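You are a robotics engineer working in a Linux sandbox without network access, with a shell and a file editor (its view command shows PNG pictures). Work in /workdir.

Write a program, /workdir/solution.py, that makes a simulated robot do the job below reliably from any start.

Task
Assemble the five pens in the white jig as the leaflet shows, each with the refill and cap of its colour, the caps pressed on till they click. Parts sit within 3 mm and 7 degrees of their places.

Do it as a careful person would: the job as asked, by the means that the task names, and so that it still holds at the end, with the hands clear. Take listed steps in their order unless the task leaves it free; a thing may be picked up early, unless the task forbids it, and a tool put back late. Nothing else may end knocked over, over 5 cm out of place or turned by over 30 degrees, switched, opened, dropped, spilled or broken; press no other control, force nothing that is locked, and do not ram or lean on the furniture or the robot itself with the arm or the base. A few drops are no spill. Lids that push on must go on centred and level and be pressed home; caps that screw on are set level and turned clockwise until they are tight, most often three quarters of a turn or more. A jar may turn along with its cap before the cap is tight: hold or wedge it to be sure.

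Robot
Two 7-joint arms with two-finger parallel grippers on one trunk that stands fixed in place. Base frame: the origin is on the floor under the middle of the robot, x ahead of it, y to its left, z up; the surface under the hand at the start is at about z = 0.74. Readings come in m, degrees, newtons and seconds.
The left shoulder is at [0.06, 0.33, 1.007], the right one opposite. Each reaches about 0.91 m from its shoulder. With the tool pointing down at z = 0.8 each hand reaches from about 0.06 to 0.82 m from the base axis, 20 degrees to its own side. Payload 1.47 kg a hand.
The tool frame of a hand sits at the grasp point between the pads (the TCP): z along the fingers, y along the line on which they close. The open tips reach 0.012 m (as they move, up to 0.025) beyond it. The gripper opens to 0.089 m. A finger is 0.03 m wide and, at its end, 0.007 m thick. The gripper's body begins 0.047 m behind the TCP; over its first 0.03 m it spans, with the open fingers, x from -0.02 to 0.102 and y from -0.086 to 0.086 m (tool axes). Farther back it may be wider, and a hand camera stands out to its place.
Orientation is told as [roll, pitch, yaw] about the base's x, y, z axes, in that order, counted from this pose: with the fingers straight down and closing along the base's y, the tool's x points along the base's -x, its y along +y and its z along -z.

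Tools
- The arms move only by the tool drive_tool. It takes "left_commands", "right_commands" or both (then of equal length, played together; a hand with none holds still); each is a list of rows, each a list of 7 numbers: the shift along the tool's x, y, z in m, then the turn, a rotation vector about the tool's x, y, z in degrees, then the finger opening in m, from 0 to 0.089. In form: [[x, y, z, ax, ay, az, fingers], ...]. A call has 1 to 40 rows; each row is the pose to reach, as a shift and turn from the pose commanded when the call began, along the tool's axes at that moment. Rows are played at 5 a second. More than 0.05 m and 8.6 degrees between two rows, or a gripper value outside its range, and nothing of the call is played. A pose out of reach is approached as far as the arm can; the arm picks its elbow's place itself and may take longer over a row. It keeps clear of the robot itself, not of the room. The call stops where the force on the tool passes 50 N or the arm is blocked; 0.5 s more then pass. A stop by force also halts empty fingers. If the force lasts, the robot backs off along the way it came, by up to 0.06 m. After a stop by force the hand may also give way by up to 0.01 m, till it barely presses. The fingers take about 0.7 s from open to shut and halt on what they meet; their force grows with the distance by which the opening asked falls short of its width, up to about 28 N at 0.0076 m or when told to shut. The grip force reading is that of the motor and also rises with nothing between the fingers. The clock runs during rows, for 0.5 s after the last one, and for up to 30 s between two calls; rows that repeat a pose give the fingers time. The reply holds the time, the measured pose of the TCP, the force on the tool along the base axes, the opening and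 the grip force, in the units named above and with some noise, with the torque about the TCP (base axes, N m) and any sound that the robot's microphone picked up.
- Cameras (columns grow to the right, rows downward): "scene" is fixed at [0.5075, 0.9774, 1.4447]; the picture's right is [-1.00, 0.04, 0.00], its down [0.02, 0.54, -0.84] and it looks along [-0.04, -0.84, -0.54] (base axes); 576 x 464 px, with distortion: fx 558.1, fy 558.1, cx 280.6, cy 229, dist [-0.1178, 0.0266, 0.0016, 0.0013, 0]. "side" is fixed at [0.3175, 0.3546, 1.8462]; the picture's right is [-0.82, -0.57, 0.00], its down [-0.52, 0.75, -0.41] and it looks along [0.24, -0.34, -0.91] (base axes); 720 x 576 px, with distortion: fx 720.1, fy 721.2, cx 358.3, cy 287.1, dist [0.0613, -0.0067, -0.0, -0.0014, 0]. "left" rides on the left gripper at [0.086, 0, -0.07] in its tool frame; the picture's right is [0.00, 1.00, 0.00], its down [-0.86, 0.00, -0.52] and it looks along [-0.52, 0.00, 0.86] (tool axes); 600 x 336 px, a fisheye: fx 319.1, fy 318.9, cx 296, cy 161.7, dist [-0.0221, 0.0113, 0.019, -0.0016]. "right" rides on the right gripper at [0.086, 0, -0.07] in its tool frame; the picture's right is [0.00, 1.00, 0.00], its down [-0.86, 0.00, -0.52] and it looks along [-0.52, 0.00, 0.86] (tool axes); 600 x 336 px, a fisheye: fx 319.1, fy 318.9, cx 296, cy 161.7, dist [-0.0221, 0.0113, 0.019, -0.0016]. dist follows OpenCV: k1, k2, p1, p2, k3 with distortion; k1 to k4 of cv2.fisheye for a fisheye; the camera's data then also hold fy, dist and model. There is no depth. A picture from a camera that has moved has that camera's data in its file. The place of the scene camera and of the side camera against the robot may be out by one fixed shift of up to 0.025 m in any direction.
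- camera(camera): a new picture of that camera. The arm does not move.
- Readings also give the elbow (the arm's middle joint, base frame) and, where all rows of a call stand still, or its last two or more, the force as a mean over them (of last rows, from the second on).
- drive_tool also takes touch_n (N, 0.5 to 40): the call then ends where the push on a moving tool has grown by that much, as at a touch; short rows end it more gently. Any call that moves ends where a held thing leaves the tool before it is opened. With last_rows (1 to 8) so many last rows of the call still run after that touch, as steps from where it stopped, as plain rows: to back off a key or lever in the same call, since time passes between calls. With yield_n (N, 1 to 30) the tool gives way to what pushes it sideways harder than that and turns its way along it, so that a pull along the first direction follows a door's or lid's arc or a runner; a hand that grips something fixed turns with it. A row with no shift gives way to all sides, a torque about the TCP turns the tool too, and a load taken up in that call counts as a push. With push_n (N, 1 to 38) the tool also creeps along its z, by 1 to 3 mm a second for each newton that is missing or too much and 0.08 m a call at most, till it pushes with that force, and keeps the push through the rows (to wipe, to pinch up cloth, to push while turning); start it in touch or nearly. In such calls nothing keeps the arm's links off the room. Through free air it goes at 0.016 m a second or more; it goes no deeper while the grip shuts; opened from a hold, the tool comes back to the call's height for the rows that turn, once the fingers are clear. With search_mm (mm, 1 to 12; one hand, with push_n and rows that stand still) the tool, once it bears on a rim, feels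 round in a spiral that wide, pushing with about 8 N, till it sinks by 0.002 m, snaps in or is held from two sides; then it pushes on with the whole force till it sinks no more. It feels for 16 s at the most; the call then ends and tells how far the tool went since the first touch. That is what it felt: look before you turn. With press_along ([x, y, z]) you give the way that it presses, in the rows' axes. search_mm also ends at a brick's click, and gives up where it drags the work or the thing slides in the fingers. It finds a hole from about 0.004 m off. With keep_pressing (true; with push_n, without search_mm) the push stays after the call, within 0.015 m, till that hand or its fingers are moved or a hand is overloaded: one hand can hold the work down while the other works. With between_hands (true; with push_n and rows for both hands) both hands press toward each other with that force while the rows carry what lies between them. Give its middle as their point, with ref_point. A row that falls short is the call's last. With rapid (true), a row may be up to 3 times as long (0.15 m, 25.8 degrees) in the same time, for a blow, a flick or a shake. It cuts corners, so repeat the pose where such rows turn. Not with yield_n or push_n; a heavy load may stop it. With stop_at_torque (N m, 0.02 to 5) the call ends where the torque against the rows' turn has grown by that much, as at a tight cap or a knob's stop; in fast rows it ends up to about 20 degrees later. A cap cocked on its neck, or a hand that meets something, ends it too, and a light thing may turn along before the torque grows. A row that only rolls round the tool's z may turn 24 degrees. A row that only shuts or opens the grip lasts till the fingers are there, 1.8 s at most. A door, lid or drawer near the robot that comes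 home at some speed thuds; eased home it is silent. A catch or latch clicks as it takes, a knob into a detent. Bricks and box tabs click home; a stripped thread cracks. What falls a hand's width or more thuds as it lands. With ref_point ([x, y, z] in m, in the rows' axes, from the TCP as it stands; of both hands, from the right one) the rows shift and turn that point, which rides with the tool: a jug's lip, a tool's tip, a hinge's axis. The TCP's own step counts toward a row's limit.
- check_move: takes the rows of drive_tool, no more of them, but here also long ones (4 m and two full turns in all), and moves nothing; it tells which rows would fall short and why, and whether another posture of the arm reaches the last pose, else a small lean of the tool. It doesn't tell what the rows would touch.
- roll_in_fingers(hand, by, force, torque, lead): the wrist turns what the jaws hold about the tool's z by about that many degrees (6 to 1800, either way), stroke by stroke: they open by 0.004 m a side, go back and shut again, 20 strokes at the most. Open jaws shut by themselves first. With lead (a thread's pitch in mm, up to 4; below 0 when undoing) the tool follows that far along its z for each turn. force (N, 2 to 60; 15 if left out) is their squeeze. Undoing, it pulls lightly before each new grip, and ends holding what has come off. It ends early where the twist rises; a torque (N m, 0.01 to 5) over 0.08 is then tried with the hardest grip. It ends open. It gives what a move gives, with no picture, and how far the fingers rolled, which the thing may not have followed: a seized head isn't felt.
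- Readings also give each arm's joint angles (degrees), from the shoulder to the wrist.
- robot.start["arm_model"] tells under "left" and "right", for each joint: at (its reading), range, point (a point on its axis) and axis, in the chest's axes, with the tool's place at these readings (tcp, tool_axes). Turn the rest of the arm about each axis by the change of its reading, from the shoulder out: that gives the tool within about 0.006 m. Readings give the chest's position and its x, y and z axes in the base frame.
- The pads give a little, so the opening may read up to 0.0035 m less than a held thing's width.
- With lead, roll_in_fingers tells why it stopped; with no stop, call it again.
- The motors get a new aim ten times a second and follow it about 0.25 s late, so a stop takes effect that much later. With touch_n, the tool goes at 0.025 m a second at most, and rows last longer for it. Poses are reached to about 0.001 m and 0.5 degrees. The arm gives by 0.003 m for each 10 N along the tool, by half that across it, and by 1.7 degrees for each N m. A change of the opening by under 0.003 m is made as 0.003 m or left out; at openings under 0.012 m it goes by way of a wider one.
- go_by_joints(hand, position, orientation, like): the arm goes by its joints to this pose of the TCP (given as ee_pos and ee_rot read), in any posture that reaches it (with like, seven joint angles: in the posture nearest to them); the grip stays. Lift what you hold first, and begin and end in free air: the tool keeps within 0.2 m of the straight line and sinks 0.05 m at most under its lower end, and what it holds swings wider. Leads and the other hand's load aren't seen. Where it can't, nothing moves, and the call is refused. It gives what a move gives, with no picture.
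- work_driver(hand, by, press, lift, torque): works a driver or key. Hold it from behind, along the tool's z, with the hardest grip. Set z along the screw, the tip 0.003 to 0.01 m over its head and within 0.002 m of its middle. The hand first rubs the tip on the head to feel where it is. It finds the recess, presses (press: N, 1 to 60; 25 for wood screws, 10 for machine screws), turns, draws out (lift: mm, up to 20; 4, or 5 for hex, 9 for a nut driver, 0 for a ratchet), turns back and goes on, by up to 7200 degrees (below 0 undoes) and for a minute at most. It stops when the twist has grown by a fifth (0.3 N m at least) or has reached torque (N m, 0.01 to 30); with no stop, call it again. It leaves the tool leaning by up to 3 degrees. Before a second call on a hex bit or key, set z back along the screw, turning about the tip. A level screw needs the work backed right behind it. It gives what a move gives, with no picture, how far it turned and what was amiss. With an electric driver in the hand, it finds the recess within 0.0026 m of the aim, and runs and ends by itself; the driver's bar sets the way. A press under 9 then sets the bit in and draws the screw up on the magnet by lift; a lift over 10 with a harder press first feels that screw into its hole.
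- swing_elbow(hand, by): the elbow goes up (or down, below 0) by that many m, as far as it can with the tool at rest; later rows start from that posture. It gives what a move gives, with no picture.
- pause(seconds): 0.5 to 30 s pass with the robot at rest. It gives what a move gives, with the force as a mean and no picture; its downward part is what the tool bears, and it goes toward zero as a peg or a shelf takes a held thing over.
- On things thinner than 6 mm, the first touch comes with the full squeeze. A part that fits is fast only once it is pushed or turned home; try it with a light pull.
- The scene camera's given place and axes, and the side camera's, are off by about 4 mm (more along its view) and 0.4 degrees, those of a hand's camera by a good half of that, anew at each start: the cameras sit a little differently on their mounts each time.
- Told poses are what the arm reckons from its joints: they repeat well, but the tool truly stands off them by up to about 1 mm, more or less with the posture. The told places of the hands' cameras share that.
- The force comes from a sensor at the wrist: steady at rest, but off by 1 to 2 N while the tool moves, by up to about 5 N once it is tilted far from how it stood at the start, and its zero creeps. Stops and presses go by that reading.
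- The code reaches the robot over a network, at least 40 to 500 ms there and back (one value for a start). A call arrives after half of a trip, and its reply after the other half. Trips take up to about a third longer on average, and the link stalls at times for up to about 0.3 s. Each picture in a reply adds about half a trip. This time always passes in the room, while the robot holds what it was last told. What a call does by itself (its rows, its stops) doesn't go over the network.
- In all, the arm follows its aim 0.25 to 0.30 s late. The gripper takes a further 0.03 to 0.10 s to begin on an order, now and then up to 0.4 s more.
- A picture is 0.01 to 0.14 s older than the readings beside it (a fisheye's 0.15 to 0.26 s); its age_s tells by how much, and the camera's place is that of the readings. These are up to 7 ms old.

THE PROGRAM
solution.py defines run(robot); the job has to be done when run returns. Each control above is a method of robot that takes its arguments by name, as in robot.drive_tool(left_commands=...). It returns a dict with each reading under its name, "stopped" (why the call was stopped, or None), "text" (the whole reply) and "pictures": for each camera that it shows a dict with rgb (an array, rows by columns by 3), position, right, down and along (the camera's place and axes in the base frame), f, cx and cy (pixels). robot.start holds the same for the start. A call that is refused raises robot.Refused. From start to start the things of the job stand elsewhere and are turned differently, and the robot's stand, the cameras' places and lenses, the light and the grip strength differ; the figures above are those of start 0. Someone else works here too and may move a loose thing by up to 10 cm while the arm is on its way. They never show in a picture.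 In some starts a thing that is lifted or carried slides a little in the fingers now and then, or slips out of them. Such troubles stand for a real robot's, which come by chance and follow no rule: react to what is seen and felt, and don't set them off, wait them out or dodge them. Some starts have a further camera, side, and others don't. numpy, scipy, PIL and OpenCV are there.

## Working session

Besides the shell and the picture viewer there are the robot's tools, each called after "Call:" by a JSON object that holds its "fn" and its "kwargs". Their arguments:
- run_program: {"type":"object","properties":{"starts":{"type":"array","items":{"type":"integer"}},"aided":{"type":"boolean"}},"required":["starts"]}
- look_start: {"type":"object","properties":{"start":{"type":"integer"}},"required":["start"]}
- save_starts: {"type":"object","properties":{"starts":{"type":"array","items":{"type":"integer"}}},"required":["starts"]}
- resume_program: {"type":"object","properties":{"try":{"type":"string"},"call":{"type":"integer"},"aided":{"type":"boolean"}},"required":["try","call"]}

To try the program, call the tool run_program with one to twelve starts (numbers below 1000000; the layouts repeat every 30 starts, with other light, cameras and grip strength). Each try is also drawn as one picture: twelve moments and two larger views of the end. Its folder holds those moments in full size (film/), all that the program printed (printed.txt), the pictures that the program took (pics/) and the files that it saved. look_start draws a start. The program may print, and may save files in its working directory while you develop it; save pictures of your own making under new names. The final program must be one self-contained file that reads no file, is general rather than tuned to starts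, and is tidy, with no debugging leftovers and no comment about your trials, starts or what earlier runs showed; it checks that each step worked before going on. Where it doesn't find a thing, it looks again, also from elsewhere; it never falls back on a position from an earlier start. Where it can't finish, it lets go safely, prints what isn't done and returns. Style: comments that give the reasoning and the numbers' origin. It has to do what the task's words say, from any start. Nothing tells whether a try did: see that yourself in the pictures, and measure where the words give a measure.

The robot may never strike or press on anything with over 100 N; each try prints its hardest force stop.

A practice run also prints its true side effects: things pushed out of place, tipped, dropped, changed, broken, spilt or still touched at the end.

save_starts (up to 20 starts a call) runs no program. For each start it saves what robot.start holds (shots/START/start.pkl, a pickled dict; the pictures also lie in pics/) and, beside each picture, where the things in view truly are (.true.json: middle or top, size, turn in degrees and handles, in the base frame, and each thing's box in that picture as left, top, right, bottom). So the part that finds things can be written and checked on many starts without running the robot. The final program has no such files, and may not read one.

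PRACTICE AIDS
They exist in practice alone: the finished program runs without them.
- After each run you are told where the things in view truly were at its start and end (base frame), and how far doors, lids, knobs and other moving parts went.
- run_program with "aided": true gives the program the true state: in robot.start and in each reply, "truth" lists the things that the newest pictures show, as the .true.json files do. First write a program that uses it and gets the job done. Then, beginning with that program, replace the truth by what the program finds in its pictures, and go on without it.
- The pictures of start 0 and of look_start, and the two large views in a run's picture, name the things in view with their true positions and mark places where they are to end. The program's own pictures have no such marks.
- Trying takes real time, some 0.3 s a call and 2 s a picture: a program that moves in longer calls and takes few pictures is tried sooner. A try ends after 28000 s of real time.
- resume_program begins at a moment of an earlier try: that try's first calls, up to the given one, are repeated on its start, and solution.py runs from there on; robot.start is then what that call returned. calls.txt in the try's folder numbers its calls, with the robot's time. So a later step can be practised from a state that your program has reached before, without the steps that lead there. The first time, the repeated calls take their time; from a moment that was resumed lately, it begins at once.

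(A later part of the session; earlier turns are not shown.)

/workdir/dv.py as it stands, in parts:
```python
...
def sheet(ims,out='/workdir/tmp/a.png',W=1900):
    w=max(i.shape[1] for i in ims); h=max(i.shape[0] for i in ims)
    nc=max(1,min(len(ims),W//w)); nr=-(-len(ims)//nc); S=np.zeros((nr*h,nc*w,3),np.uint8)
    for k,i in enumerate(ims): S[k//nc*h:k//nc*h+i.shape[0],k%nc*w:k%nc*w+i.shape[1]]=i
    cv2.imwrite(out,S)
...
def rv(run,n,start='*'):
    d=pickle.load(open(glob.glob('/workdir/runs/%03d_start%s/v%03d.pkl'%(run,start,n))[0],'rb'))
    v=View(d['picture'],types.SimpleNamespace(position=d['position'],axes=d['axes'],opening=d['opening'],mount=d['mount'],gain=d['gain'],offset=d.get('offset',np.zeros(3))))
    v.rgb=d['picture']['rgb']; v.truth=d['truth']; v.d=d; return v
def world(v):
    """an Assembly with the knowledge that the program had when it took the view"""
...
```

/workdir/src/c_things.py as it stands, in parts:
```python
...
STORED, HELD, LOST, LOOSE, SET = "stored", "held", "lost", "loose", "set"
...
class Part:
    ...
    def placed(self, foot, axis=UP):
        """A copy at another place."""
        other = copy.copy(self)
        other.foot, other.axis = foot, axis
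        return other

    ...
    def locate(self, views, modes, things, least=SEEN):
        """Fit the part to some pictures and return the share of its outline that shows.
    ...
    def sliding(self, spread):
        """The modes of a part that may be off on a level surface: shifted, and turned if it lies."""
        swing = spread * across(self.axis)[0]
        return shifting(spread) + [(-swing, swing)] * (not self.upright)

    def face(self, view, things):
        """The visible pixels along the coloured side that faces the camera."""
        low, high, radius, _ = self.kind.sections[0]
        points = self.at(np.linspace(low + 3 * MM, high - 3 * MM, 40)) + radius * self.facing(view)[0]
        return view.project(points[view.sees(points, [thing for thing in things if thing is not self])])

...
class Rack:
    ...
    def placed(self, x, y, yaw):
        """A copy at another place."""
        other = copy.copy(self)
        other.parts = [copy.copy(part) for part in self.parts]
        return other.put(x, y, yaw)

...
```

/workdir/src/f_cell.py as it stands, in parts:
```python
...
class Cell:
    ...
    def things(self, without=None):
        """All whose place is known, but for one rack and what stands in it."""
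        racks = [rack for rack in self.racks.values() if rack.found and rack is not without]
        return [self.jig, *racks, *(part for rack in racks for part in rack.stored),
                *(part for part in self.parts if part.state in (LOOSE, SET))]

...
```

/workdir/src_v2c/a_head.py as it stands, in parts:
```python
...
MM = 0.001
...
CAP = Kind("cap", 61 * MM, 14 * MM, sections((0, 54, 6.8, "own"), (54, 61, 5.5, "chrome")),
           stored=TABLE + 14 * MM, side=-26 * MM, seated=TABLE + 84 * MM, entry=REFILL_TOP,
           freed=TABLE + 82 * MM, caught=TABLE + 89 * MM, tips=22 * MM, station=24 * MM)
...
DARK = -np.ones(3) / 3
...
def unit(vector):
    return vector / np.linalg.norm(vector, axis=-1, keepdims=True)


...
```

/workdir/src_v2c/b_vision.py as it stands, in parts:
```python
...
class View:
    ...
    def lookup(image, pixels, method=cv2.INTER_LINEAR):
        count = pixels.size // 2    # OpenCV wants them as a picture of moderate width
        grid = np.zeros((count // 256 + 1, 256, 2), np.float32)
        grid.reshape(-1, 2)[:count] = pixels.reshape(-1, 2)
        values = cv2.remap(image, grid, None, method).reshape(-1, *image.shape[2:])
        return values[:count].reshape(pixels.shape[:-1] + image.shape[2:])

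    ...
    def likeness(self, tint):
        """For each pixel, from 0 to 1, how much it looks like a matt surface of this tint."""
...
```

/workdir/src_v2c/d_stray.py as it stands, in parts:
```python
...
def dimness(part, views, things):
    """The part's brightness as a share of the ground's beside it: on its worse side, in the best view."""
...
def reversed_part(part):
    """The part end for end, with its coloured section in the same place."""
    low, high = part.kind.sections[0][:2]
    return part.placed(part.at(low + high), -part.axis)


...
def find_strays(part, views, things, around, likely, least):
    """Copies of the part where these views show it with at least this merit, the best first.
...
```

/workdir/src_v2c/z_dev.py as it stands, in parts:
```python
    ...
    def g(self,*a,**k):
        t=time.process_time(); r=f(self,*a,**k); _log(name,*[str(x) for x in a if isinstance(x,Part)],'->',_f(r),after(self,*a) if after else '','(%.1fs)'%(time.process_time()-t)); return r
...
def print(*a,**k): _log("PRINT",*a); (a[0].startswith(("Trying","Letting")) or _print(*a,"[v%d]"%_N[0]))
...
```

```bash
cd /workdir && cat src/c_things.py src/z_dev.py; cat build.sh exp.sh exp/e3.py dv.py
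```

```text
# ---------------------------------------------------------------- the things
STORED, HELD, LOST, LOOSE, SET = "stored", "held", "lost", "loose", "set"
UPRIGHT = np.cos(np.radians(12))    # twice the most that a part can lean in a hole
ANY_SLOT = (0, -1, 1)               # a rack that is taken to stand one slot off still fits with four parts in five


class Part:
    """A barrel, refill, ring or cap, on an axis that points from its foot to its top."""

    def __init__(self, kind, rack, slot):
        self.kind, self.rack, self.slot = kind, rack, slot
        self.state = STORED
        self.foot, self.axis = np.zeros(3), UP
        self.tint = BRASS if kind is RING else None     # the others' colours have to be read
        self.pen = slot             # the jig's hole that it belongs to; the rings are all alike
        self.clip = None            # the heading of a cap's clip, once it is on its pen
        self.misses, self.vain = 0, []      # tries that failed, and where it seemed to lie then

    def __str__(self):
        return f"the {self.kind.name} of pen {self.pen + 1}"

    def at(self, length):
        return self.foot + np.multiply.outer(length, self.axis)

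    @property
    def top(self):
        return self.at(self.kind.length)

    @property
    def middle(self):
        return self.at(self.kind.length / 2)

    @property
    def upright(self):
        return self.axis[2] > UPRIGHT

    @property
    def bulge(self):
        """How far the part reaches above and below its axis."""
        return self.kind.width / 2 * np.linalg.norm(self.axis[:2])

    def placed(self, foot, axis=UP):
        """A copy at another place."""
        other = copy.copy(self)
        other.foot, other.axis = foot, axis
        return other

    def solids(self):
        return {(self.kind.name, self.slot, index): Cylinder(self.foot, self.axis, *section[:3])
                for index, section in enumerate(self.kind.sections)}

    def facing(self, view):
        """Across the axis: the direction to the camera, the one aside of it, and the distance."""
        sight = view.eye - self.foot
        sight = sight - (sight @ self.axis) * self.axis
        return unit(sight), np.cross(self.axis, unit(sight)), np.linalg.norm(sight)

    def outlines(self, view):
        """The two sides and the end arcs of each matt section; chrome only mirrors its surroundings."""
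        near, side, distance = self.facing(view)
        eye = (view.eye - self.foot) @ self.axis
        arc = np.linspace(-0.9, 0.9, 14)
        lines = []
        for index, (low, high, radius, paint) in enumerate(self.kind.sections):
            tint = {"own": self.tint, "brass": BRASS, "chrome": None}[paint]
            if tint is None:
                continue

            def rim(lengths, angles):
                return self.at(lengths) + radius * (np.outer(np.cos(angles), near) + np.outer(np.sin(angles), side))

            # In the shade between the fingers the colour fades, and only a dark shape is left.
            shade = tint + 0.25 * DARK
            edge = np.arccos(min(radius / distance, 0.95))
            lengths = np.linspace(low + MM, high - MM, max(int((high - low) / (2 * MM)), 6))
            pieces = [(rim(lengths, sign * edge), shade) for sign in (-1, 1)]
            for end, beyond in ((low, eye < low), (high, eye > high)):
                joined = [other for other in self.kind.sections if other.paint != paint and end in other[:2]]
                if self.kind is REFILL and not joined:      # it ends in a ball
                    out = unit(np.cross(self.top - view.eye, side))
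                    out *= np.sign(out @ self.axis)
                    ball = np.outer(np.cos(arc * 1.5), out) + np.outer(np.sin(arc * 1.5), side)
                    pieces.append((self.at(end) + radius * ball, shade))
                elif joined and paint == "brass" and self.tint is not None:     # against the barrel's colour
                    pieces.append((rim(end, arc * edge), unit(BRASS - self.tint)))
                elif beyond and not joined:                 # the end face shows, so its far side is the edge
                    pieces.append((rim(end, np.pi + arc * (np.pi - edge)), shade))
                else:
                    pieces.append((rim(end, arc * edge), shade))
            key = (self.kind.name, self.slot, index)
            lines += [Outline(view, points, self.at((low + high) / 2), way, key) for points, way in pieces]
        return lines

    def locate(self, views, modes, things, least=SEEN):
        """Fit the part to some pictures and return the share of its outline that shows.

        modes are the ways in which it may be off: pairs of likely shifts of its foot and its top.
        It keeps its place if less than the least share shows.
        """
        modes = np.array(modes)

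        def bent(values):
            foot_shift, top_shift = np.tensordot(values, modes, 1)
            return self.placed(self.foot + foot_shift, unit(self.top + top_shift - self.foot - foot_shift))

        def trace(values):
            other = bent(values)
            return [line for view in views for line in other.outlines(view)], [*things, other]

        values, support = fit(trace, np.ones(len(modes)))
        if support > least:
            found = bent(values)
            self.foot, self.axis = found.foot, found.axis
        return support

    def swaying(self, foot, top, along=0.0):
        """The modes of a part whose ends may be off to the side, and that may be off along its axis."""
        modes = [pair for way in across(self.axis) for pair in ((foot * way, 0 * way), (0 * way, top * way))]
        return modes + [(along * self.axis, along * self.axis)] * (along > 0)

    def sliding(self, spread):
        """The modes of a part that may be off on a level surface: shifted, and turned if it lies."""
        swing = spread * across(self.axis)[0]
        return shifting(spread) + [(-swing, swing)] * (not self.upright)

    def face(self, view, things):
        """The visible pixels along the coloured side that faces the camera."""
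        low, high, radius, _ = self.kind.sections[0]
        points = self.at(np.linspace(low + 3 * MM, high - 3 * MM, 40)) + radius * self.facing(view)[0]
        return view.project(points[view.sees(points, [thing for thing in things if thing is not self])])

    def find_clip(self, view):
        """The heading of a standing cap's clip if it faces the camera within 25 degrees, else None.

        It shows as a grey stripe, 17 degrees wide and 9 mm from the axis, on the cap's colour.
        """
        angles = heading(view.eye - self.foot) + np.arange(-45, 46)
        points = self.at(np.linspace(26, 46, 20) * MM)[:, None] + [9 * MM * turn(angle)[:, 0] for angle in angles]
        white = view.colours(view.project(points)).min(axis=2).mean(axis=0)
        stripe = white[15:-15] - np.maximum(white[:-30], white[30:])
        # A bare cap is darkest in its middle, so any stripe well above the grain is the clip.
        if stripe.max() < 8:
            return None
        return np.average(angles[15:-15], weights=np.maximum(stripe - stripe.max() / 2, 0))


def shifting(spread):
    """The modes of a part that may be so much aside as a whole."""
    return [(spread * way, spread * way) for way in (AHEAD, LEFT)]


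def dark_spot(view, middle, radius):
    angles = np.linspace(0, 2 * np.pi, 24, endpoint=False)
    circle = np.stack([np.cos(angles), np.sin(angles), 0 * angles], axis=1)
    return Outline(view, middle + radius * circle, middle, DARK, None)


class Jig:
    """The white block: five holes in a row along its own y, each with a colour dot in front."""

    def __init__(self, x, y, yaw):
        self.middle, self.yaw = np.array([x, y, JIG_TOP]), yaw

    def at(self, x, y, height=JIG_TOP):
        return level(self.middle + turn(self.yaw) @ [x, y, 0], height)

    def hole(self, pen):
        return self.at(0, (2 - pen) * PITCH)

    def dot(self, pen):
        return self.at(-DOT_OFFSET, (2 - pen) * PITCH)

    def spots(self):
        return np.array([place(pen) for place in (self.hole, self.dot) for pen in range(PENS)])

    def moved(self, x, y, yaw):
        return Jig(self.middle[0] + x, self.middle[1] + y, self.yaw + yaw)

    def solids(self):
        return {"jig": Block(self.at(-6 * MM, 0), self.yaw, (60 * MM, 210 * MM)),
                "tabs": Block(self.at(-6 * MM, 0, TABLE + 5 * MM), self.yaw, (24 * MM, 254 * MM))}

    def behind(self, points):
        """How far these lie behind the row of holes."""
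        return (points - self.middle) @ turn(self.yaw)[:, 0]

    def find_leaflet(self, view):
        """How far behind the holes the leaflet begins: there its shadow gives way to white paper."""
        points, colours, seen = view.plan(TABLE, self.at(0.17, 0), 0.1, 2 * MM)
        grey = cv2.blur(colours.mean(axis=2), (3, 1))
        edge = (grey[3:] > 1.12 * grey[:-3]) & seen[3:] & seen[:-3]
        return np.sort([*self.behind(points[:-3][edge]), *[0.25] * 20])[19]     # 20 cells are more than grain

    def outlines(self, view, filled=()):
        return ([dark_spot(view, self.dot(pen), DOT_RADIUS) for pen in range(PENS)]
                + [dark_spot(view, self.hole(pen), HOLE_RADIUS) for pen in range(PENS) if pen not in filled])

    @staticmethod
    def find(view):
        """Look for the pattern of ten dark spots anywhere on the table."""
        points, colours, seen = view.plan(JIG_TOP, (0.6, 0.0), 0.4, 2 * MM)
        grey = cv2.GaussianBlur(colours.min(axis=2), (0, 0), 1.0)
        ground = cv2.morphologyEx(grey, cv2.MORPH_CLOSE, cv2.getStructuringElement(cv2.MORPH_ELLIPSE, (11, 11)))
        spotted = np.minimum(1 - grey / (ground + 1), 0.3) * seen
        spots = Jig(0, 0, 0).spots()[:, :2]
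        for guess in sweep(points, spotted, spots, spots + [0, PITCH / 2], np.arange(-30, 31, 3), 3):
            jig = Jig(*guess)
            values, support = fit(lambda values: (jig.moved(*values).outlines(view), ()), [2 * MM, 2 * MM, 2])
            jig = jig.moved(*values)
            # With a spot out of sight, the pattern could sit one hole off.
            ends = [Edges(jig.outlines(view)[pen::PENS]).support() for pen in (0, PENS - 1)]
            if min(support, *ends) > SEEN and view.shows(view.project(jig.spots())).all():
                return jig
        return None


class Rack:
    """A dark block with two rows of five parts, in holes or on pegs. Its own x runs along the rows."""

    def __init__(self, kinds, top):
        self.kinds, self.name = kinds, f"the rack of the {kinds[0].name}s"
        self.middle, self.yaw, self.found = np.array([0.0, 0.0, top]), 0.0, False
        self.parts = [Part(kind, self, slot) for kind in kinds for slot in range(PENS)]

    @property
    def stored(self):
        return [part for part in self.parts if part.state == STORED]

    @property
    def pose(self):
        return np.array([*self.middle[:2], self.yaw])

    def home(self, part):
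        """Where the foot of this part stands in the rack."""
        return level(self.middle + turn(self.yaw) @ [(part.slot - 2) * PITCH, part.kind.side, 0], part.kind.stored)

    def put(self, x, y, yaw):
        self.middle, self.yaw, self.found = np.array([x, y, self.middle[2]]), yaw, True
        for part in self.stored:
            part.foot, part.axis = self.home(part), UP
        return self

    def placed(self, x, y, yaw):
        """A copy at another place."""
        other = copy.copy(self)
        other.parts = [copy.copy(part) for part in self.parts]
        return other.put(x, y, yaw)

    def solids(self):
        pegs = {(self.name, part.kind.name, part.slot): Cylinder(level(self.home(part), self.middle[2]), UP,
                                                                 0, 18 * MM, 4.5 * MM)
                for part in self.parts if part.kind in (RING, CAP)}
        return {self.name: Block(self.middle, self.yaw, RACK_SIZE), **pegs}

    def outlines(self, view):
        """The block's silhouette: its lower edge on the sides that face the camera, else its upper edge."""
        lines = []
        for quarter in range(4):
            out, along, _ = turn(self.yaw + 90 * quarter).T
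            depth, width = RACK_SIZE[quarter % 2], RACK_SIZE[1 - quarter % 2]
            points = self.middle + out * depth / 2 + np.outer(np.linspace(-0.45, 0.45, 30), along * width)
            if (view.eye - self.middle) @ out > depth / 2:
                points[:, 2] = TABLE
            lines.append(Outline(view, points, self.middle, DARK, self.name))
        for part in self.parts:
            if part.state == STORED and part.kind is REFILL:                # it leans, so only its lower half counts
                lines += [side._replace(points=side.points[:len(side.points) // 2]) for side in part.outlines(view)[:2]]
            elif part.state == STORED:
                lines += part.outlines(view)
            elif part.state == SET and part.kind in (BARREL, REFILL):       # these leave a hole
                lines.append(dark_spot(view, level(self.home(part), self.middle[2]), part.kind.width / 2 + 0.6 * MM))
        return lines

    def match(self, views, guess, spread, things, slots=(0,)):
        """The pose near a guess, or so many slots from it, that fits best, and the share of the outlines found."""
        def near(start):
            def trace(values):
                other = self.placed(*(start + values))
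                return [line for view in views for line in other.outlines(view)], [*things, other, *other.stored]

            values, support = fit(trace, [spread, spread, 0.5 * spread / MM])
            return start + values, support

        return max((near(guess + slot * PITCH * turn(guess[2])[:, 0]) for slot in slots), key=lambda pair: pair[1])

    def follow(self, views, things, slots=(0,)):
        """Check that the rack still stands where it was, and refine its place."""
        pose, support = self.match(views, self.pose, 2 * MM, things, slots)
        if support > SEEN:
            self.put(*pose)
        return support > SEEN

    def find(self, view, things):
        """Look for a dark rectangle of the rack's size with its parts on it, anywhere in the picture."""
        points, colours, seen = view.plan((self.middle[2] + TABLE) / 2, view.position, 0.45, 4 * MM)
        grey = colours.mean(axis=2)
        table = np.percentile(grey[seen], 70)
        dark = np.clip((0.7 - grey / table) / 0.15, -1, 1) * seen       # the racks are half as bright
        grid = np.mgrid[-0.14:0.141:0.008, -0.084:0.085:0.008].reshape(2, -1).T
        beyond = (np.abs(grid) - np.array(RACK_SIZE) / 2).max(axis=1)

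        def vacant(pose):
            return all(solid.distance(level(pose, TABLE)[None]) > 0 for solid in solids_of(things).values())

        best, share = None, SEEN
        # Shadows and other dark things mislead this sweep, so many of its guesses are tried.
        guesses = sweep(points, dark, grid[beyond < 0], grid[beyond > 4 * MM], np.arange(-75, 76, 5), 12)
        for guess in filter(vacant, guesses):
            pose, _ = self.match([view], np.array(guess), 8 * MM, things)
            pose, support = self.match([view], pose, 2 * MM, things, ANY_SLOT)
            # Any straight edge fits the block. It is the brass that tells, so most of it must be in the picture.
            tops = np.array([self.placed(*pose).home(part) + part.kind.length * UP for part in self.parts[:PENS]])
            if support > share and view.shows(view.project(tops)).mean() > 0.5 and vacant(pose):
                best, share = pose, support
            if share > 0.7:
                break
        if best is not None:
            self.put(*best)
        return best is not None




# ======== development hooks (not part of the final program)
import pickle, time, traceback, functools
np.set_printoptions(suppress=True,linewidth=250)
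_N=[0]; _CELL=[None]; _TRUTH=[None]
def _f(v):
    if isinstance(v,Hold): return f"Hold(foot {np.round(v.foot*1000,1)} lean {v.lean:.1f} side {np.degrees(v.axis[1]):.1f} st {v.station*1000:.0f})"
    if isinstance(v,Hand): return v.name
    if isinstance(v,Pose): return f'Pose({v.position.round(4)} p{v.pitch:.0f} y{v.yaw:.0f})'
    if isinstance(v,Part): return f"{v}[{v.state} mid {v.middle.round(4)} ax {v.axis.round(2)}]"
    if isinstance(v,tuple): return '('+', '.join(_f(a) for a in v)+')'
    if isinstance(v,np.ndarray): return str(v.round(4)).replace('\n','')
    if isinstance(v,View): return 'view'
    if isinstance(v,float): return '%.4g'%v
    return str(v)
_LOG=open('log.txt','w')
_print=print
def _log(*a): _print('%6.1f'%_CELL[0].link.reading['time_s'],*a,file=_LOG,flush=True)
_init=Cell.__init__
def _i(self,robot): _init(self,robot); _CELL[0]=self
Cell.__init__=_i
def _picture(self,camera):
    r=self.robot.camera(camera=camera); _TRUTH[0]=r.get('truth'); self.last=r['pictures'][camera]; return self.last
Link.picture=_picture
_lk=Hand.look
def _look(self):
    view=_lk(self); _N[0]+=1; c=_CELL[0]; view.n=_N[0]
    pickle.dump(dict(picture=self.link.last,position=self.position,axes=self.axes,opening=self.opening,mount=self.mount,gain=self.gain,offset=self.offset,truth=_TRUTH[0],hand=self.name,
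        leaflet=c.leaflet,jig=c.jig and (*c.jig.middle[:2],c.jig.yaw),racks=[(r.found,r.pose) for r in c.racks.values()],
        parts=[(p.state,p.pen,p.foot,p.axis,p.tint,p.misses) for p in c.parts],hold=getattr(c,'hold',None) and tuple(c.hold)),open('v%03d.pkl'%_N[0],'wb'))
    _log('   look',_N[0],self.name,_f(self.position),self.read('ee_rot'))
    return view
Hand.look=_look
_call=Link.call
def _c(self,control,**a):
    try: s=_call(self,control,**a)
    except Trouble: _log('   REFUSED',control,a); raise
    r=self.reading; n=a.get('hand') or ('left' if 'left_commands' in a else 'right'); g={k:v for k,v in a.items() if 'commands' not in k and control=='drive_tool'}
    _log('   drive' if s or g or r.get('heard') or abs(r[n+'_contact_force'][2])>3 else '     .',control[:2],len(a.get(n+'_commands',())),g,r[n+'_ee_pos'],r[n+'_ee_rot'],'F',r[n+'_contact_force'],'op',r[n+'_opening'],'J',np.round(r[n+'_joint angles']).astype(int),(s or '')[:70],r.get('heard') or '')
    return s
Link.call=_c
def _true(p,r=0.015):
    e=''
    for th in _TRUTH[0] or []:
        if p.kind.name in th['name'] and 'centre' in th and np.linalg.norm(np.array(th['centre'])-p.middle)<r:
            e=f"true-est {np.round((np.array(th['centre'])-p.middle)*1000,1)} tilt {th['tilt']} yaw {th.get('yaw')}"
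    return e
_loc=Part.locate
def _l(self,views,modes,things,**k):
    f,t=self.foot,self.top; s=_loc(self,views,modes,things,**k)
    if 'least' not in k: _log('   locate',self,'%.2f'%s,'dfoot',np.round((self.foot-f)*1000,1),'dtop',np.round((self.top-t)*1000,1),'tilt %.1f'%np.degrees(np.arccos(self.axis[2])),_true(self))
    return s
Part.locate=_l
def _wrap(cls,name,after=None):
    f=getattr(cls,name)
    def g(self,*a,**k):
        t=time.process_time(); r=f(self,*a,**k); _log(name,*[str(x) for x in a if isinstance(x,Part)],'->',_f(r),after(self,*a) if after else '','(%.1fs)'%(time.process_time()-t)); return r
    setattr(cls,name,g)
_wrap(Planner,'plan')
_wrap(Planner,'rolling'); _wrap(Planner,'pushing')
_wrap(Cell,'sight_cap',lambda s,p:'CLIP %.1f off %s'%(wrap(p.clip-s.jig.yaw),np.round(p.axis[:2]*(p.middle[2]-PIVOT)*1000,1))+_true(p))
for n in ('grasp','sight_held'): _wrap(Assembly,n,lambda s,*a:_f(s.hold))
for n in ('set_held','put_down','press','push','install','twist','true_up','shove'): _wrap(Assembly,n)
_wrap(Cell,'seek',lambda s,p:_f(p)+_true(p,0.03))
_wrap(Cell,'calibrate',lambda s,h,*a:(_f(h.mount),_f(h.offset),_f(s.jig.middle),_f(s.jig.yaw),_f(h.gain),_f(s.leaflet)))
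_wrap(Cell,'read_colours',lambda s,r,*a:[int(p.pen) for p in r.parts])
_wrap(Rack,'find',lambda s,*a:_f(s.pose)); _wrap(Rack,'follow',lambda s,*a:_f(s.pose))
_ti=Trouble.__init__
def _t(self,*a): _ti(self,*a); _log('TROUBLE',*a); _log(_CELL[0].link.reading['text'][:1500] if 'reach' in a[0] else '')
Trouble.__init__=_t
def print(*a,**k): _log("PRINT",*a); (a[0].startswith(("Trying","Letting")) or _print(*a,"[v%d]"%_N[0]))
_fs=find_strays
def find_strays(part,views,things,around,likely,least):
    t=time.process_time(); r=_fs(part,views,things,around,likely,least); _log('strays',views[0].n,[_f(p) for p in r],'(%.1fs)'%(time.process_time()-t)); return r
# forced drops: DROPS = {kind name: how many}
_DROP={}
def _arm(cell,counts):
    rng=np.random.default_rng(int(abs(cell.link.reading['left_ee_pos'][0])*1e4)+counts.get('seed',0))
    for kind in KINDS:
        for k in rng.permutation(5)[:counts.get(kind.name,0)]: _DROP[kind.name,int(k)]=rng.uniform(0.05,1)
_dr=Hand.drive
def _d(self,rows,**g):
    p=self.held; key=p and (p.kind.name,p.slot)
    if key in _DROP and not g and np.linalg.norm(rows[-1][:2])>0.06:
        k=int(_DROP.pop(key)*(len(rows)-3)); R=[[*map(float,r),0.0 if i<k else 0.032] for i,r in enumerate(rows)]
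        self.link.call('drive_tool',**{self.name+'_commands':R}); _log('FORCED DROP',p,k,len(rows)); rows=[[0]*6]
    return _dr(self,rows,**g)
Hand.drive=_d
DROPS={}
_wk=Assembly.work
def _w(self): _arm(self,DROPS); return _wk(self)
Assembly.work=_w

_run=run
def run(robot):
    try: _run(robot)
    except Exception:
        t=traceback.format_exc(); _log(t); _print('CRASH',t[-500:])
#!/bin/bash
cd /workdir
if [ "$1" = final ]; then cat src/[a-y]_*.py > solution.py; else cat src/[a-z]_*.py > solution.py; fi
python3 -c "import ast;ast.parse(open('solution.py').read())" && wc -l solution.py
#!/bin/bash
cd /workdir; cat src/[a-z]_*.py exp/$1.py > solution.py; python3 -c "import ast;ast.parse(open('solution.py').read())"
DROPS.update(barrel=1,refill=1,ring=1,cap=1)
# dev helpers: load the sources, make views from pickles, draw overlays
import glob,pickle,sys,os,types,time
_src=''.join(open(f).read() for f in sorted(glob.glob('/workdir/src/[a-y]_*.py')))
exec(compile(_src,'core','exec'))
np.set_printoptions(suppress=True,linewidth=200)
def overlay(v,outlines,things=(),sc=3,box=None,mask=True):
    im=(255*(v.rgb[...,::-1]/255.)**0.75).astype(np.uint8); im=cv2.resize(im,None,fx=sc,fy=sc,interpolation=cv2.INTER_CUBIC)
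    if mask:
        for c in cv2.findContours(1-v.free,cv2.RETR_LIST,cv2.CHAIN_APPROX_SIMPLE)[0]: cv2.polylines(im,[(c*sc+sc//2).astype(np.int32)],True,(255,255,0),1)
    if outlines:
        e=Edges(outlines,things)
        if len(e.pixels):
            o,w=e.measure(2.0)
            for p,a,b in zip(e.pixels,o,w):
                cv2.circle(im,tuple(np.round(((p+0.5)*sc-0.5)*8).astype(int)),8,(0,255,0) if abs(a)<1.2 and b>0.3 else (255,0,255),-1,cv2.LINE_AA,3)
    if box: im=im[max(box[1],0)*sc:box[3]*sc,max(box[0],0)*sc:box[2]*sc]
    return im.copy()
def sheet(ims,out='/workdir/tmp/a.png',W=1900):
    w=max(i.shape[1] for i in ims); h=max(i.shape[0] for i in ims)
    nc=max(1,min(len(ims),W//w)); nr=-(-len(ims)//nc); S=np.zeros((nr*h,nc*w,3),np.uint8)
    for k,i in enumerate(ims): S[k//nc*h:k//nc*h+i.shape[0],k%nc*w:k%nc*w+i.shape[1]]=i
    cv2.imwrite(out,S)
KN={k.name:k for k in KINDS}
def rv(run,n,start='*'):
    d=pickle.load(open(glob.glob('/workdir/runs/%03d_start%s/v%03d.pkl'%(run,start,n))[0],'rb'))
    v=View(d['picture'],types.SimpleNamespace(position=d['position'],axes=d['axes'],opening=d['opening'],mount=d['mount'],gain=d['gain'],offset=d.get('offset',np.zeros(3))))
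    v.rgb=d['picture']['rgb']; v.truth=d['truth']; v.d=d; return v
def world(v):
    """an Assembly with the knowledge that the program had when it took the view"""
    c=Assembly(types.SimpleNamespace(start={})); d=v.d; c.jig=d['jig'] and Jig(*d['jig'])
    c.leaflet=d.get('leaflet') or 0.15
    for r,(found,pose) in zip(c.racks.values(),d['racks']):
        if found: r.put(*pose)
    for p,x in zip(c.parts,d['parts']):
        p.state,p.pen,p.foot,p.axis,tint,p.misses=x; p.tint=DARK if tint is not None and np.allclose(tint,DARK) else tint
    for h in c.hands: h.parked=h.name!=d['hand']
    return c
```

```bash
cd /workdir && cat raw.py tmp/reg.py; grep -n "strays" runs/028_start67/log.txt | tail -30 | cut -c1-260; python3 raw.py 28:67 1.5 - 175 176 177 178
```

```text
# raw.py run:start scale box n n n
from dv import *
run,st=sys.argv[1].split(':'); sc=float(sys.argv[2]); box=tuple(map(int,sys.argv[3].split(','))) if ',' in sys.argv[3] else (0,0,600,336)
ims=[]
for a in sys.argv[4:]:
    s,n=a.split(':') if ':' in a else (st,a)
    v=rv(int(run),int(n),s); im=(255*(v.rgb[box[1]:box[3],box[0]:box[2],::-1]/255.)**0.75).astype(np.uint8)
    im=cv2.resize(im,None,fx=sc,fy=sc,interpolation=cv2.INTER_CUBIC); cv2.putText(im,a,(5,20),0,0.7,(0,255,255),2); ims.append(im)
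sheet(ims)
import sys; sys.path.insert(0,'/workdir')
import os; os.environ['OMP_NUM_THREADS']=os.environ['OPENBLAS_NUM_THREADS']='1'
from dv import *
import re,multiprocessing as mp
cv2.setNumThreads(1)
def cases(runs):
  for run in runs:
    for d in sorted(glob.glob('/workdir/runs/%03d_start*'%run)):
        st=d.split('start')[1]; L=open(d+'/log.txt').read().split('\n'); pend=[]; seen=[]
        for l in L:
            m=re.search(r'strays (\d+) (.*)',l)
            if m:
                r=re.search(r'mid \[(.*?)\] ax \[(.*?)\]',m[2]); pend.append((int(m[1]),r and np.array(r[1].split(),float)))
            m=re.search(r'seek the (\w+) of pen (\d) -> (\w+) .*mid \[(.*?)\]',l)
            if m:
                mid=np.array(m[4].split(),float)
                if not any(np.linalg.norm(mid-x)<0.03 for x in seen):
                    for n,old in pend[:4]: yield run,st,n,m[1],int(m[2])-1,old,mid if m[3]=='True' else None
                seen.append(mid); pend=[]
def one(a):
    run,st,n,kn,pen,old,final=a; V=[rv(run,n+i,st) for i in range(4)]; c=world(V[0]); p=[p for p in c.parts if p.kind.name==kn and p.pen==pen][0]; p.state=LOST
    around=np.mean([v.position for v in V],axis=0); far=abs(around[2]-OVERHEAD)<0.005; O=level(c.jig.middle,TABLE)
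    r=find_strays(p,V,c.things(),around,[p.placed(f) for f in (p.rack.home(p),c.seat(p))],SEEN/2 if far else SEEN)
    T=[np.array(t['centre']) for v in V for t in v.truth if kn in t['name'] and 'centre' in t]
    K=[q.middle for q in c.things() if isinstance(q,Part) and q.kind is p.kind]
    T=[t for t in T if all(np.linalg.norm(t-k)>0.008 for k in K)]
    ref=T[0] if T and kn!='cap' else final
    f=lambda m:'-' if m is None else '?%s'%np.round((m-O)*1000).astype(int) if ref is None else 'ok' if np.linalg.norm(m-ref)<(0.012 if far else 0.004) else 'BAD%s'%np.round((m-O)*1000).astype(int)
    new=[f(s.middle) for s in r[:2]]
    return f(old),new,'%d:%s:%d %s%d %s ref %s d%s'%(run,st,n,kn,pen+1,'far' if far else 'near',None if ref is None else np.round((ref-O)*1000).astype(int),'' if ref is None else int(1000*np.linalg.norm((ref-around)[:2])))
if __name__=='__main__':
    with mp.Pool(2) as P: R=P.map(one,list(cases(map(int,sys.argv[1:]))),1)
    print(len(R),'both ok',sum(o=='ok' and n[:1]==['ok'] for o,n,s in R),'extra false seconds',sum(len(n)>1 and n[0]=='ok' and n[1]!='ok' for o,n,s in R))
    for o,n,s in R:
        if not(o=='ok' and n[:1]==['ok']): print(s,'old',o,'new',*n)
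109: 160.1 strays 25 ['the barrel of pen 4[lost mid [ 0.5249 -0.2152  0.747 ] ax [-0.36 -0.93 -0.  ]]'] (10.0s)
121: 201.5 strays 29 [] (8.5s)
131: 228.8 strays 33 ['the barrel of pen 4[lost mid [ 0.5359 -0.2015  0.7609] ax [-0.4   0.02 -0.92]]', 'the barrel of pen 4[lost mid [ 0.6382 -0.1619  0.7883] ax [-0.01  0.01  1.  ]]'] (9.3s)
145: 271.6 strays 37 ['the barrel of pen 4[lost mid [ 0.5205 -0.2159  0.747 ] ax [-0.22 -0.98  0.  ]]', 'the barrel of pen 4[lost mid [ 0.5205 -0.2159  0.747 ] ax [-0.22 -0.98  0.  ]]'] (9.6s)
170: 328.7 strays 42 ['the barrel of pen 4[lost mid [ 0.4795 -0.1192  0.747 ] ax [-1.    0.02  0.  ]]'] (4.5s)
182: 359.6 strays 46 ['the barrel of pen 4[lost mid [ 0.4795 -0.12    0.748 ] ax [-1.    0.01 -0.01]]'] (8.6s)
317: 557.1 strays 67 [] (8.4s)
326: 585.5 strays 71 [] (9.4s)
335: 611.0 strays 75 [] (9.2s)
345: 636.6 strays 79 ['the refill of pen 4[lost mid [ 0.5627 -0.1838  0.7427] ax [ 0.29 -0.96  0.  ]]'] (4.7s)
357: 672.9 strays 83 ['the refill of pen 4[lost mid [ 0.5611 -0.185   0.7439] ax [ 0.3  -0.95 -0.  ]]'] (8.6s)
383: 733.2 strays 88 ['the refill of pen 4[lost mid [ 0.4788 -0.1201  0.7428] ax [-1.    0.01 -0.  ]]'] (8.5s)
395: 768.8 strays 92 ['the refill of pen 4[lost mid [ 0.4782 -0.1203  0.744 ] ax [-1.    0.01 -0.  ]]'] (8.6s)
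625:1048.2 strays 125 ['the ring of pen 3[lost mid [ 0.5408 -0.1623  0.744 ] ax [-0. -0.  1.]]'] (2.1s)
637:1075.5 strays 129 ['the ring of pen 3[lost mid [ 0.5407 -0.1639  0.744 ] ax [-0. -0.  1.]]'] (2.0s)
937:1409.7 strays 163 [] (9.8s)
946:1435.8 strays 167 [] (9.5s)
956:1461.2 strays 171 ['the cap of pen 4[lost mid [ 0.6298 -0.3172  0.761 ] ax [-0.99  0.12 -0.  ]]', 'the cap of pen 4[lost mid [ 0.6298 -0.3172  0.761 ] ax [-0.99  0.12  0.  ]]'] (13.9s)
968:1500.6 strays 175 [] (11.9s)
981:1540.4 strays 179 [] (11.9s)
991:1571.7 strays 183 [] (11.8s)
1001:1599.6 strays 187 ['the cap of pen 4[lost mid [ 0.6291 -0.3179  0.761 ] ax [-0.99  0.11  0.  ]]', 'the cap of pen 4[lost mid [ 0.6291 -0.3179  0.761 ] ax [-0.99  0.1   0.  ]]', 'the cap of pen 4[lost mid [ 0.6336 -0.1712  0.8073] ax [-0.32 -0.4   0.86]]']
1013:1636.6 strays 191 [] (11.8s)
1026:1675.8 strays 195 [] (12.6s)
1040:1718.4 strays 199 ['the cap of pen 4[lost mid [0.6414 0.0893 0.7705] ax [-0.  0.  1.]]', 'the cap of pen 4[lost mid [0.563  0.0766 0.7705] ax [ 0. -0.  1.]]', 'the cap of pen 4[lost mid [0.6023 0.0833 0.7795] ax [0.19 0.22 0.96]]'] (10.1s)
1052:1754.1 strays 203 [] (12.7s)
1065:1791.7 strays 207 [] (12.7s)
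1076:1822.0 strays 211 ['the cap of pen 4[lost mid [0.4837 0.0638 0.7705] ax [ 0. -0.  1.]]', 'the cap of pen 4[lost mid [0.5622 0.0763 0.7705] ax [-0.  0.  1.]]', 'the cap of pen 4[lost mid [0.5234 0.0703 0.7774] ax [-0.44  0.04  0.9 ]]', 'the cap of pen 4[lo
1088:1858.1 strays 215 [] (13.0s)
1101:1895.8 strays 219 [] (12.3s)
```

View /workdir/tmp/a.png

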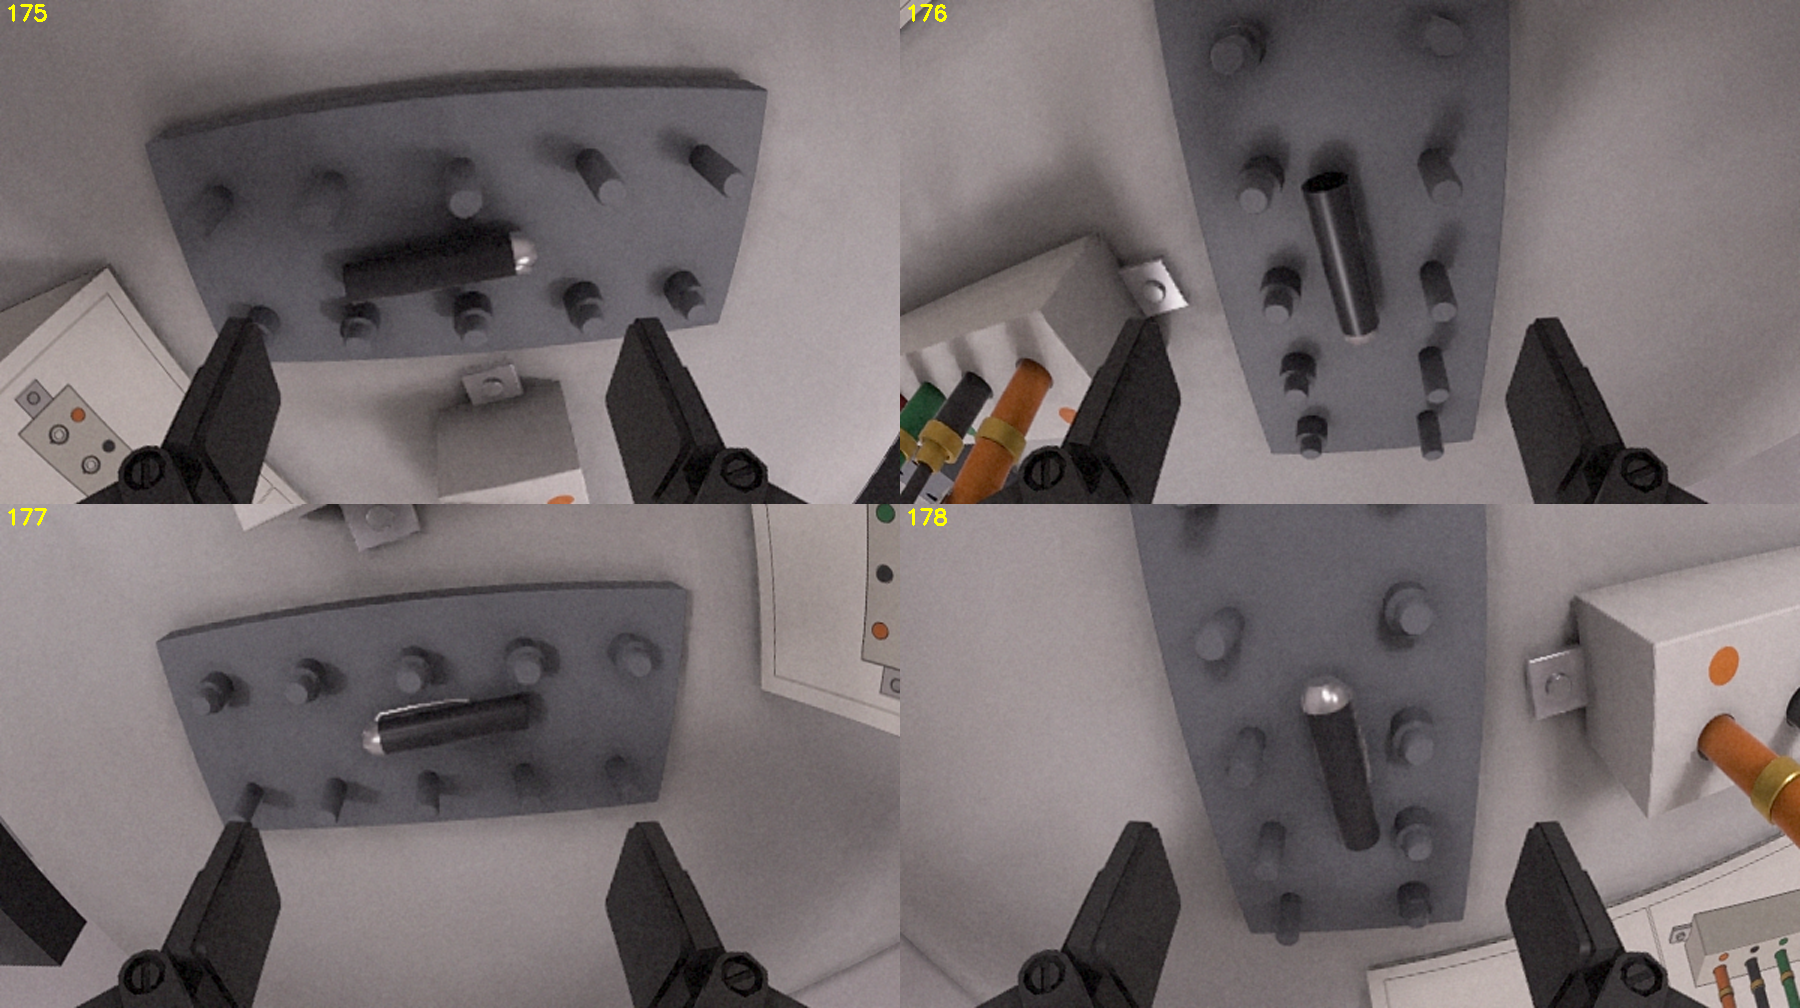

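```bash
cd /workdir && cat > tmp/t20.py <<'E'
import sys; sys.path.insert(0,'/workdir')
from dv import *
for n in (175,191):
    V=[rv(28,n+i,67) for i in range(4)]; c=world(V[0]); p=[p for p in c.parts if p.kind is CAP and p.pen==3][0]; p.state=LOST
    ax=unit(np.array([-0.99,0.12,0])); g=p.placed(np.array([0.6298,-0.3172,0.761])-0.0305*ax,ax); th=c.things()
    for w in (g,reversed_part(g)):
        m=w.sliding(2.5*MM)+[(5*MM*w.axis,)*2]; w.locate(V,m,th,least=0); s=w.locate(V,0.4*np.array(m),th,least=0)
        L=[v.likeness(DARK) for v in V]; F=[v.lookup(l,w.face(v,th)) for v,l in zip(V,L)]
        R=[]
        for v in V:
            grey=(v.raw*v.gain).mean(2); gr=cv2.morphologyEx(grey,cv2.MORPH_CLOSE,np.ones((35,35))); R.append(np.median(v.lookup(np.float32(grey/(gr+1)),w.face(v,th))).round(2))
        print(w.middle,s,[f.mean().round(2) for f in F],R,dimness(w,V,th))
    print(find_strays(p,V,th,g.middle,[],0.0) and [(q.middle,q.axis) for q in find_strays(p,V,th,g.middle,[],0.0)])
sheet([cv2.resize(np.uint8(255*l)[...,None].repeat(3,2),None,fx=1.5,fy=1.5) for l in L])
E
python3 tmp/t20.py
```

```text
[ 0.62989864 -0.31764105  0.761     ] 0.6748392272682783 [np.float32(0.16), np.float32(0.22), np.float32(0.0), np.float32(0.47)] [np.float32(0.69), np.float32(0.6), np.float32(0.73), np.float32(0.53)] 0.5307459
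[ 0.63682722 -0.31849884  0.761     ] 0.6319487540482241 [np.float32(0.16), np.float32(0.2), np.float32(0.0), np.float32(0.47)] [np.float32(0.69), np.float32(0.62), np.float32(0.73), np.float32(0.53)] 0.52822274
[(array([ 0.62990491, -0.31764194,  0.76100001]), array([-0.99226114,  0.12416835, -0.00020939])), (array([ 0.54833059, -0.27413686,  0.7845    ]), array([-0., -0.,  1.])), (array([ 0.63092345, -0.29681263,  0.7845    ]), array([-0.,  0.,  1.])), (array([ 0.5940592 , -0.28780219,  0.7845    ]), array([0., 0., 1.]))]
[ 0.62926864 -0.31701317  0.761     ] 0.6868255672988766 [np.float32(0.12), np.float32(0.48), np.float32(0.0), np.float32(0.42)] [np.float32(0.71), np.float32(0.54), np.float32(0.72), np.float32(0.54)] 0.532327
[ 0.63627201 -0.3179067   0.761     ] 0.6533313061648267 [np.float32(0.12), np.float32(0.47), np.float32(0.0), np.float32(0.42)] [np.float32(0.71), np.float32(0.55), np.float32(0.72), np.float32(0.54)] 0.52774733
[(array([ 0.62926914, -0.31701328,  0.761     ]), array([-0.99186947,  0.12725931, -0.00015919])), (array([ 0.54796973, -0.27365966,  0.7845    ]), array([ 0., -0.,  1.])), (array([ 0.5872868 , -0.28632901,  0.7845    ]), array([ 0., -0.,  1.])), (array([ 0.62774746, -0.30672884,  0.7845    ]), array([-0., -0.,  1.]))]
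```

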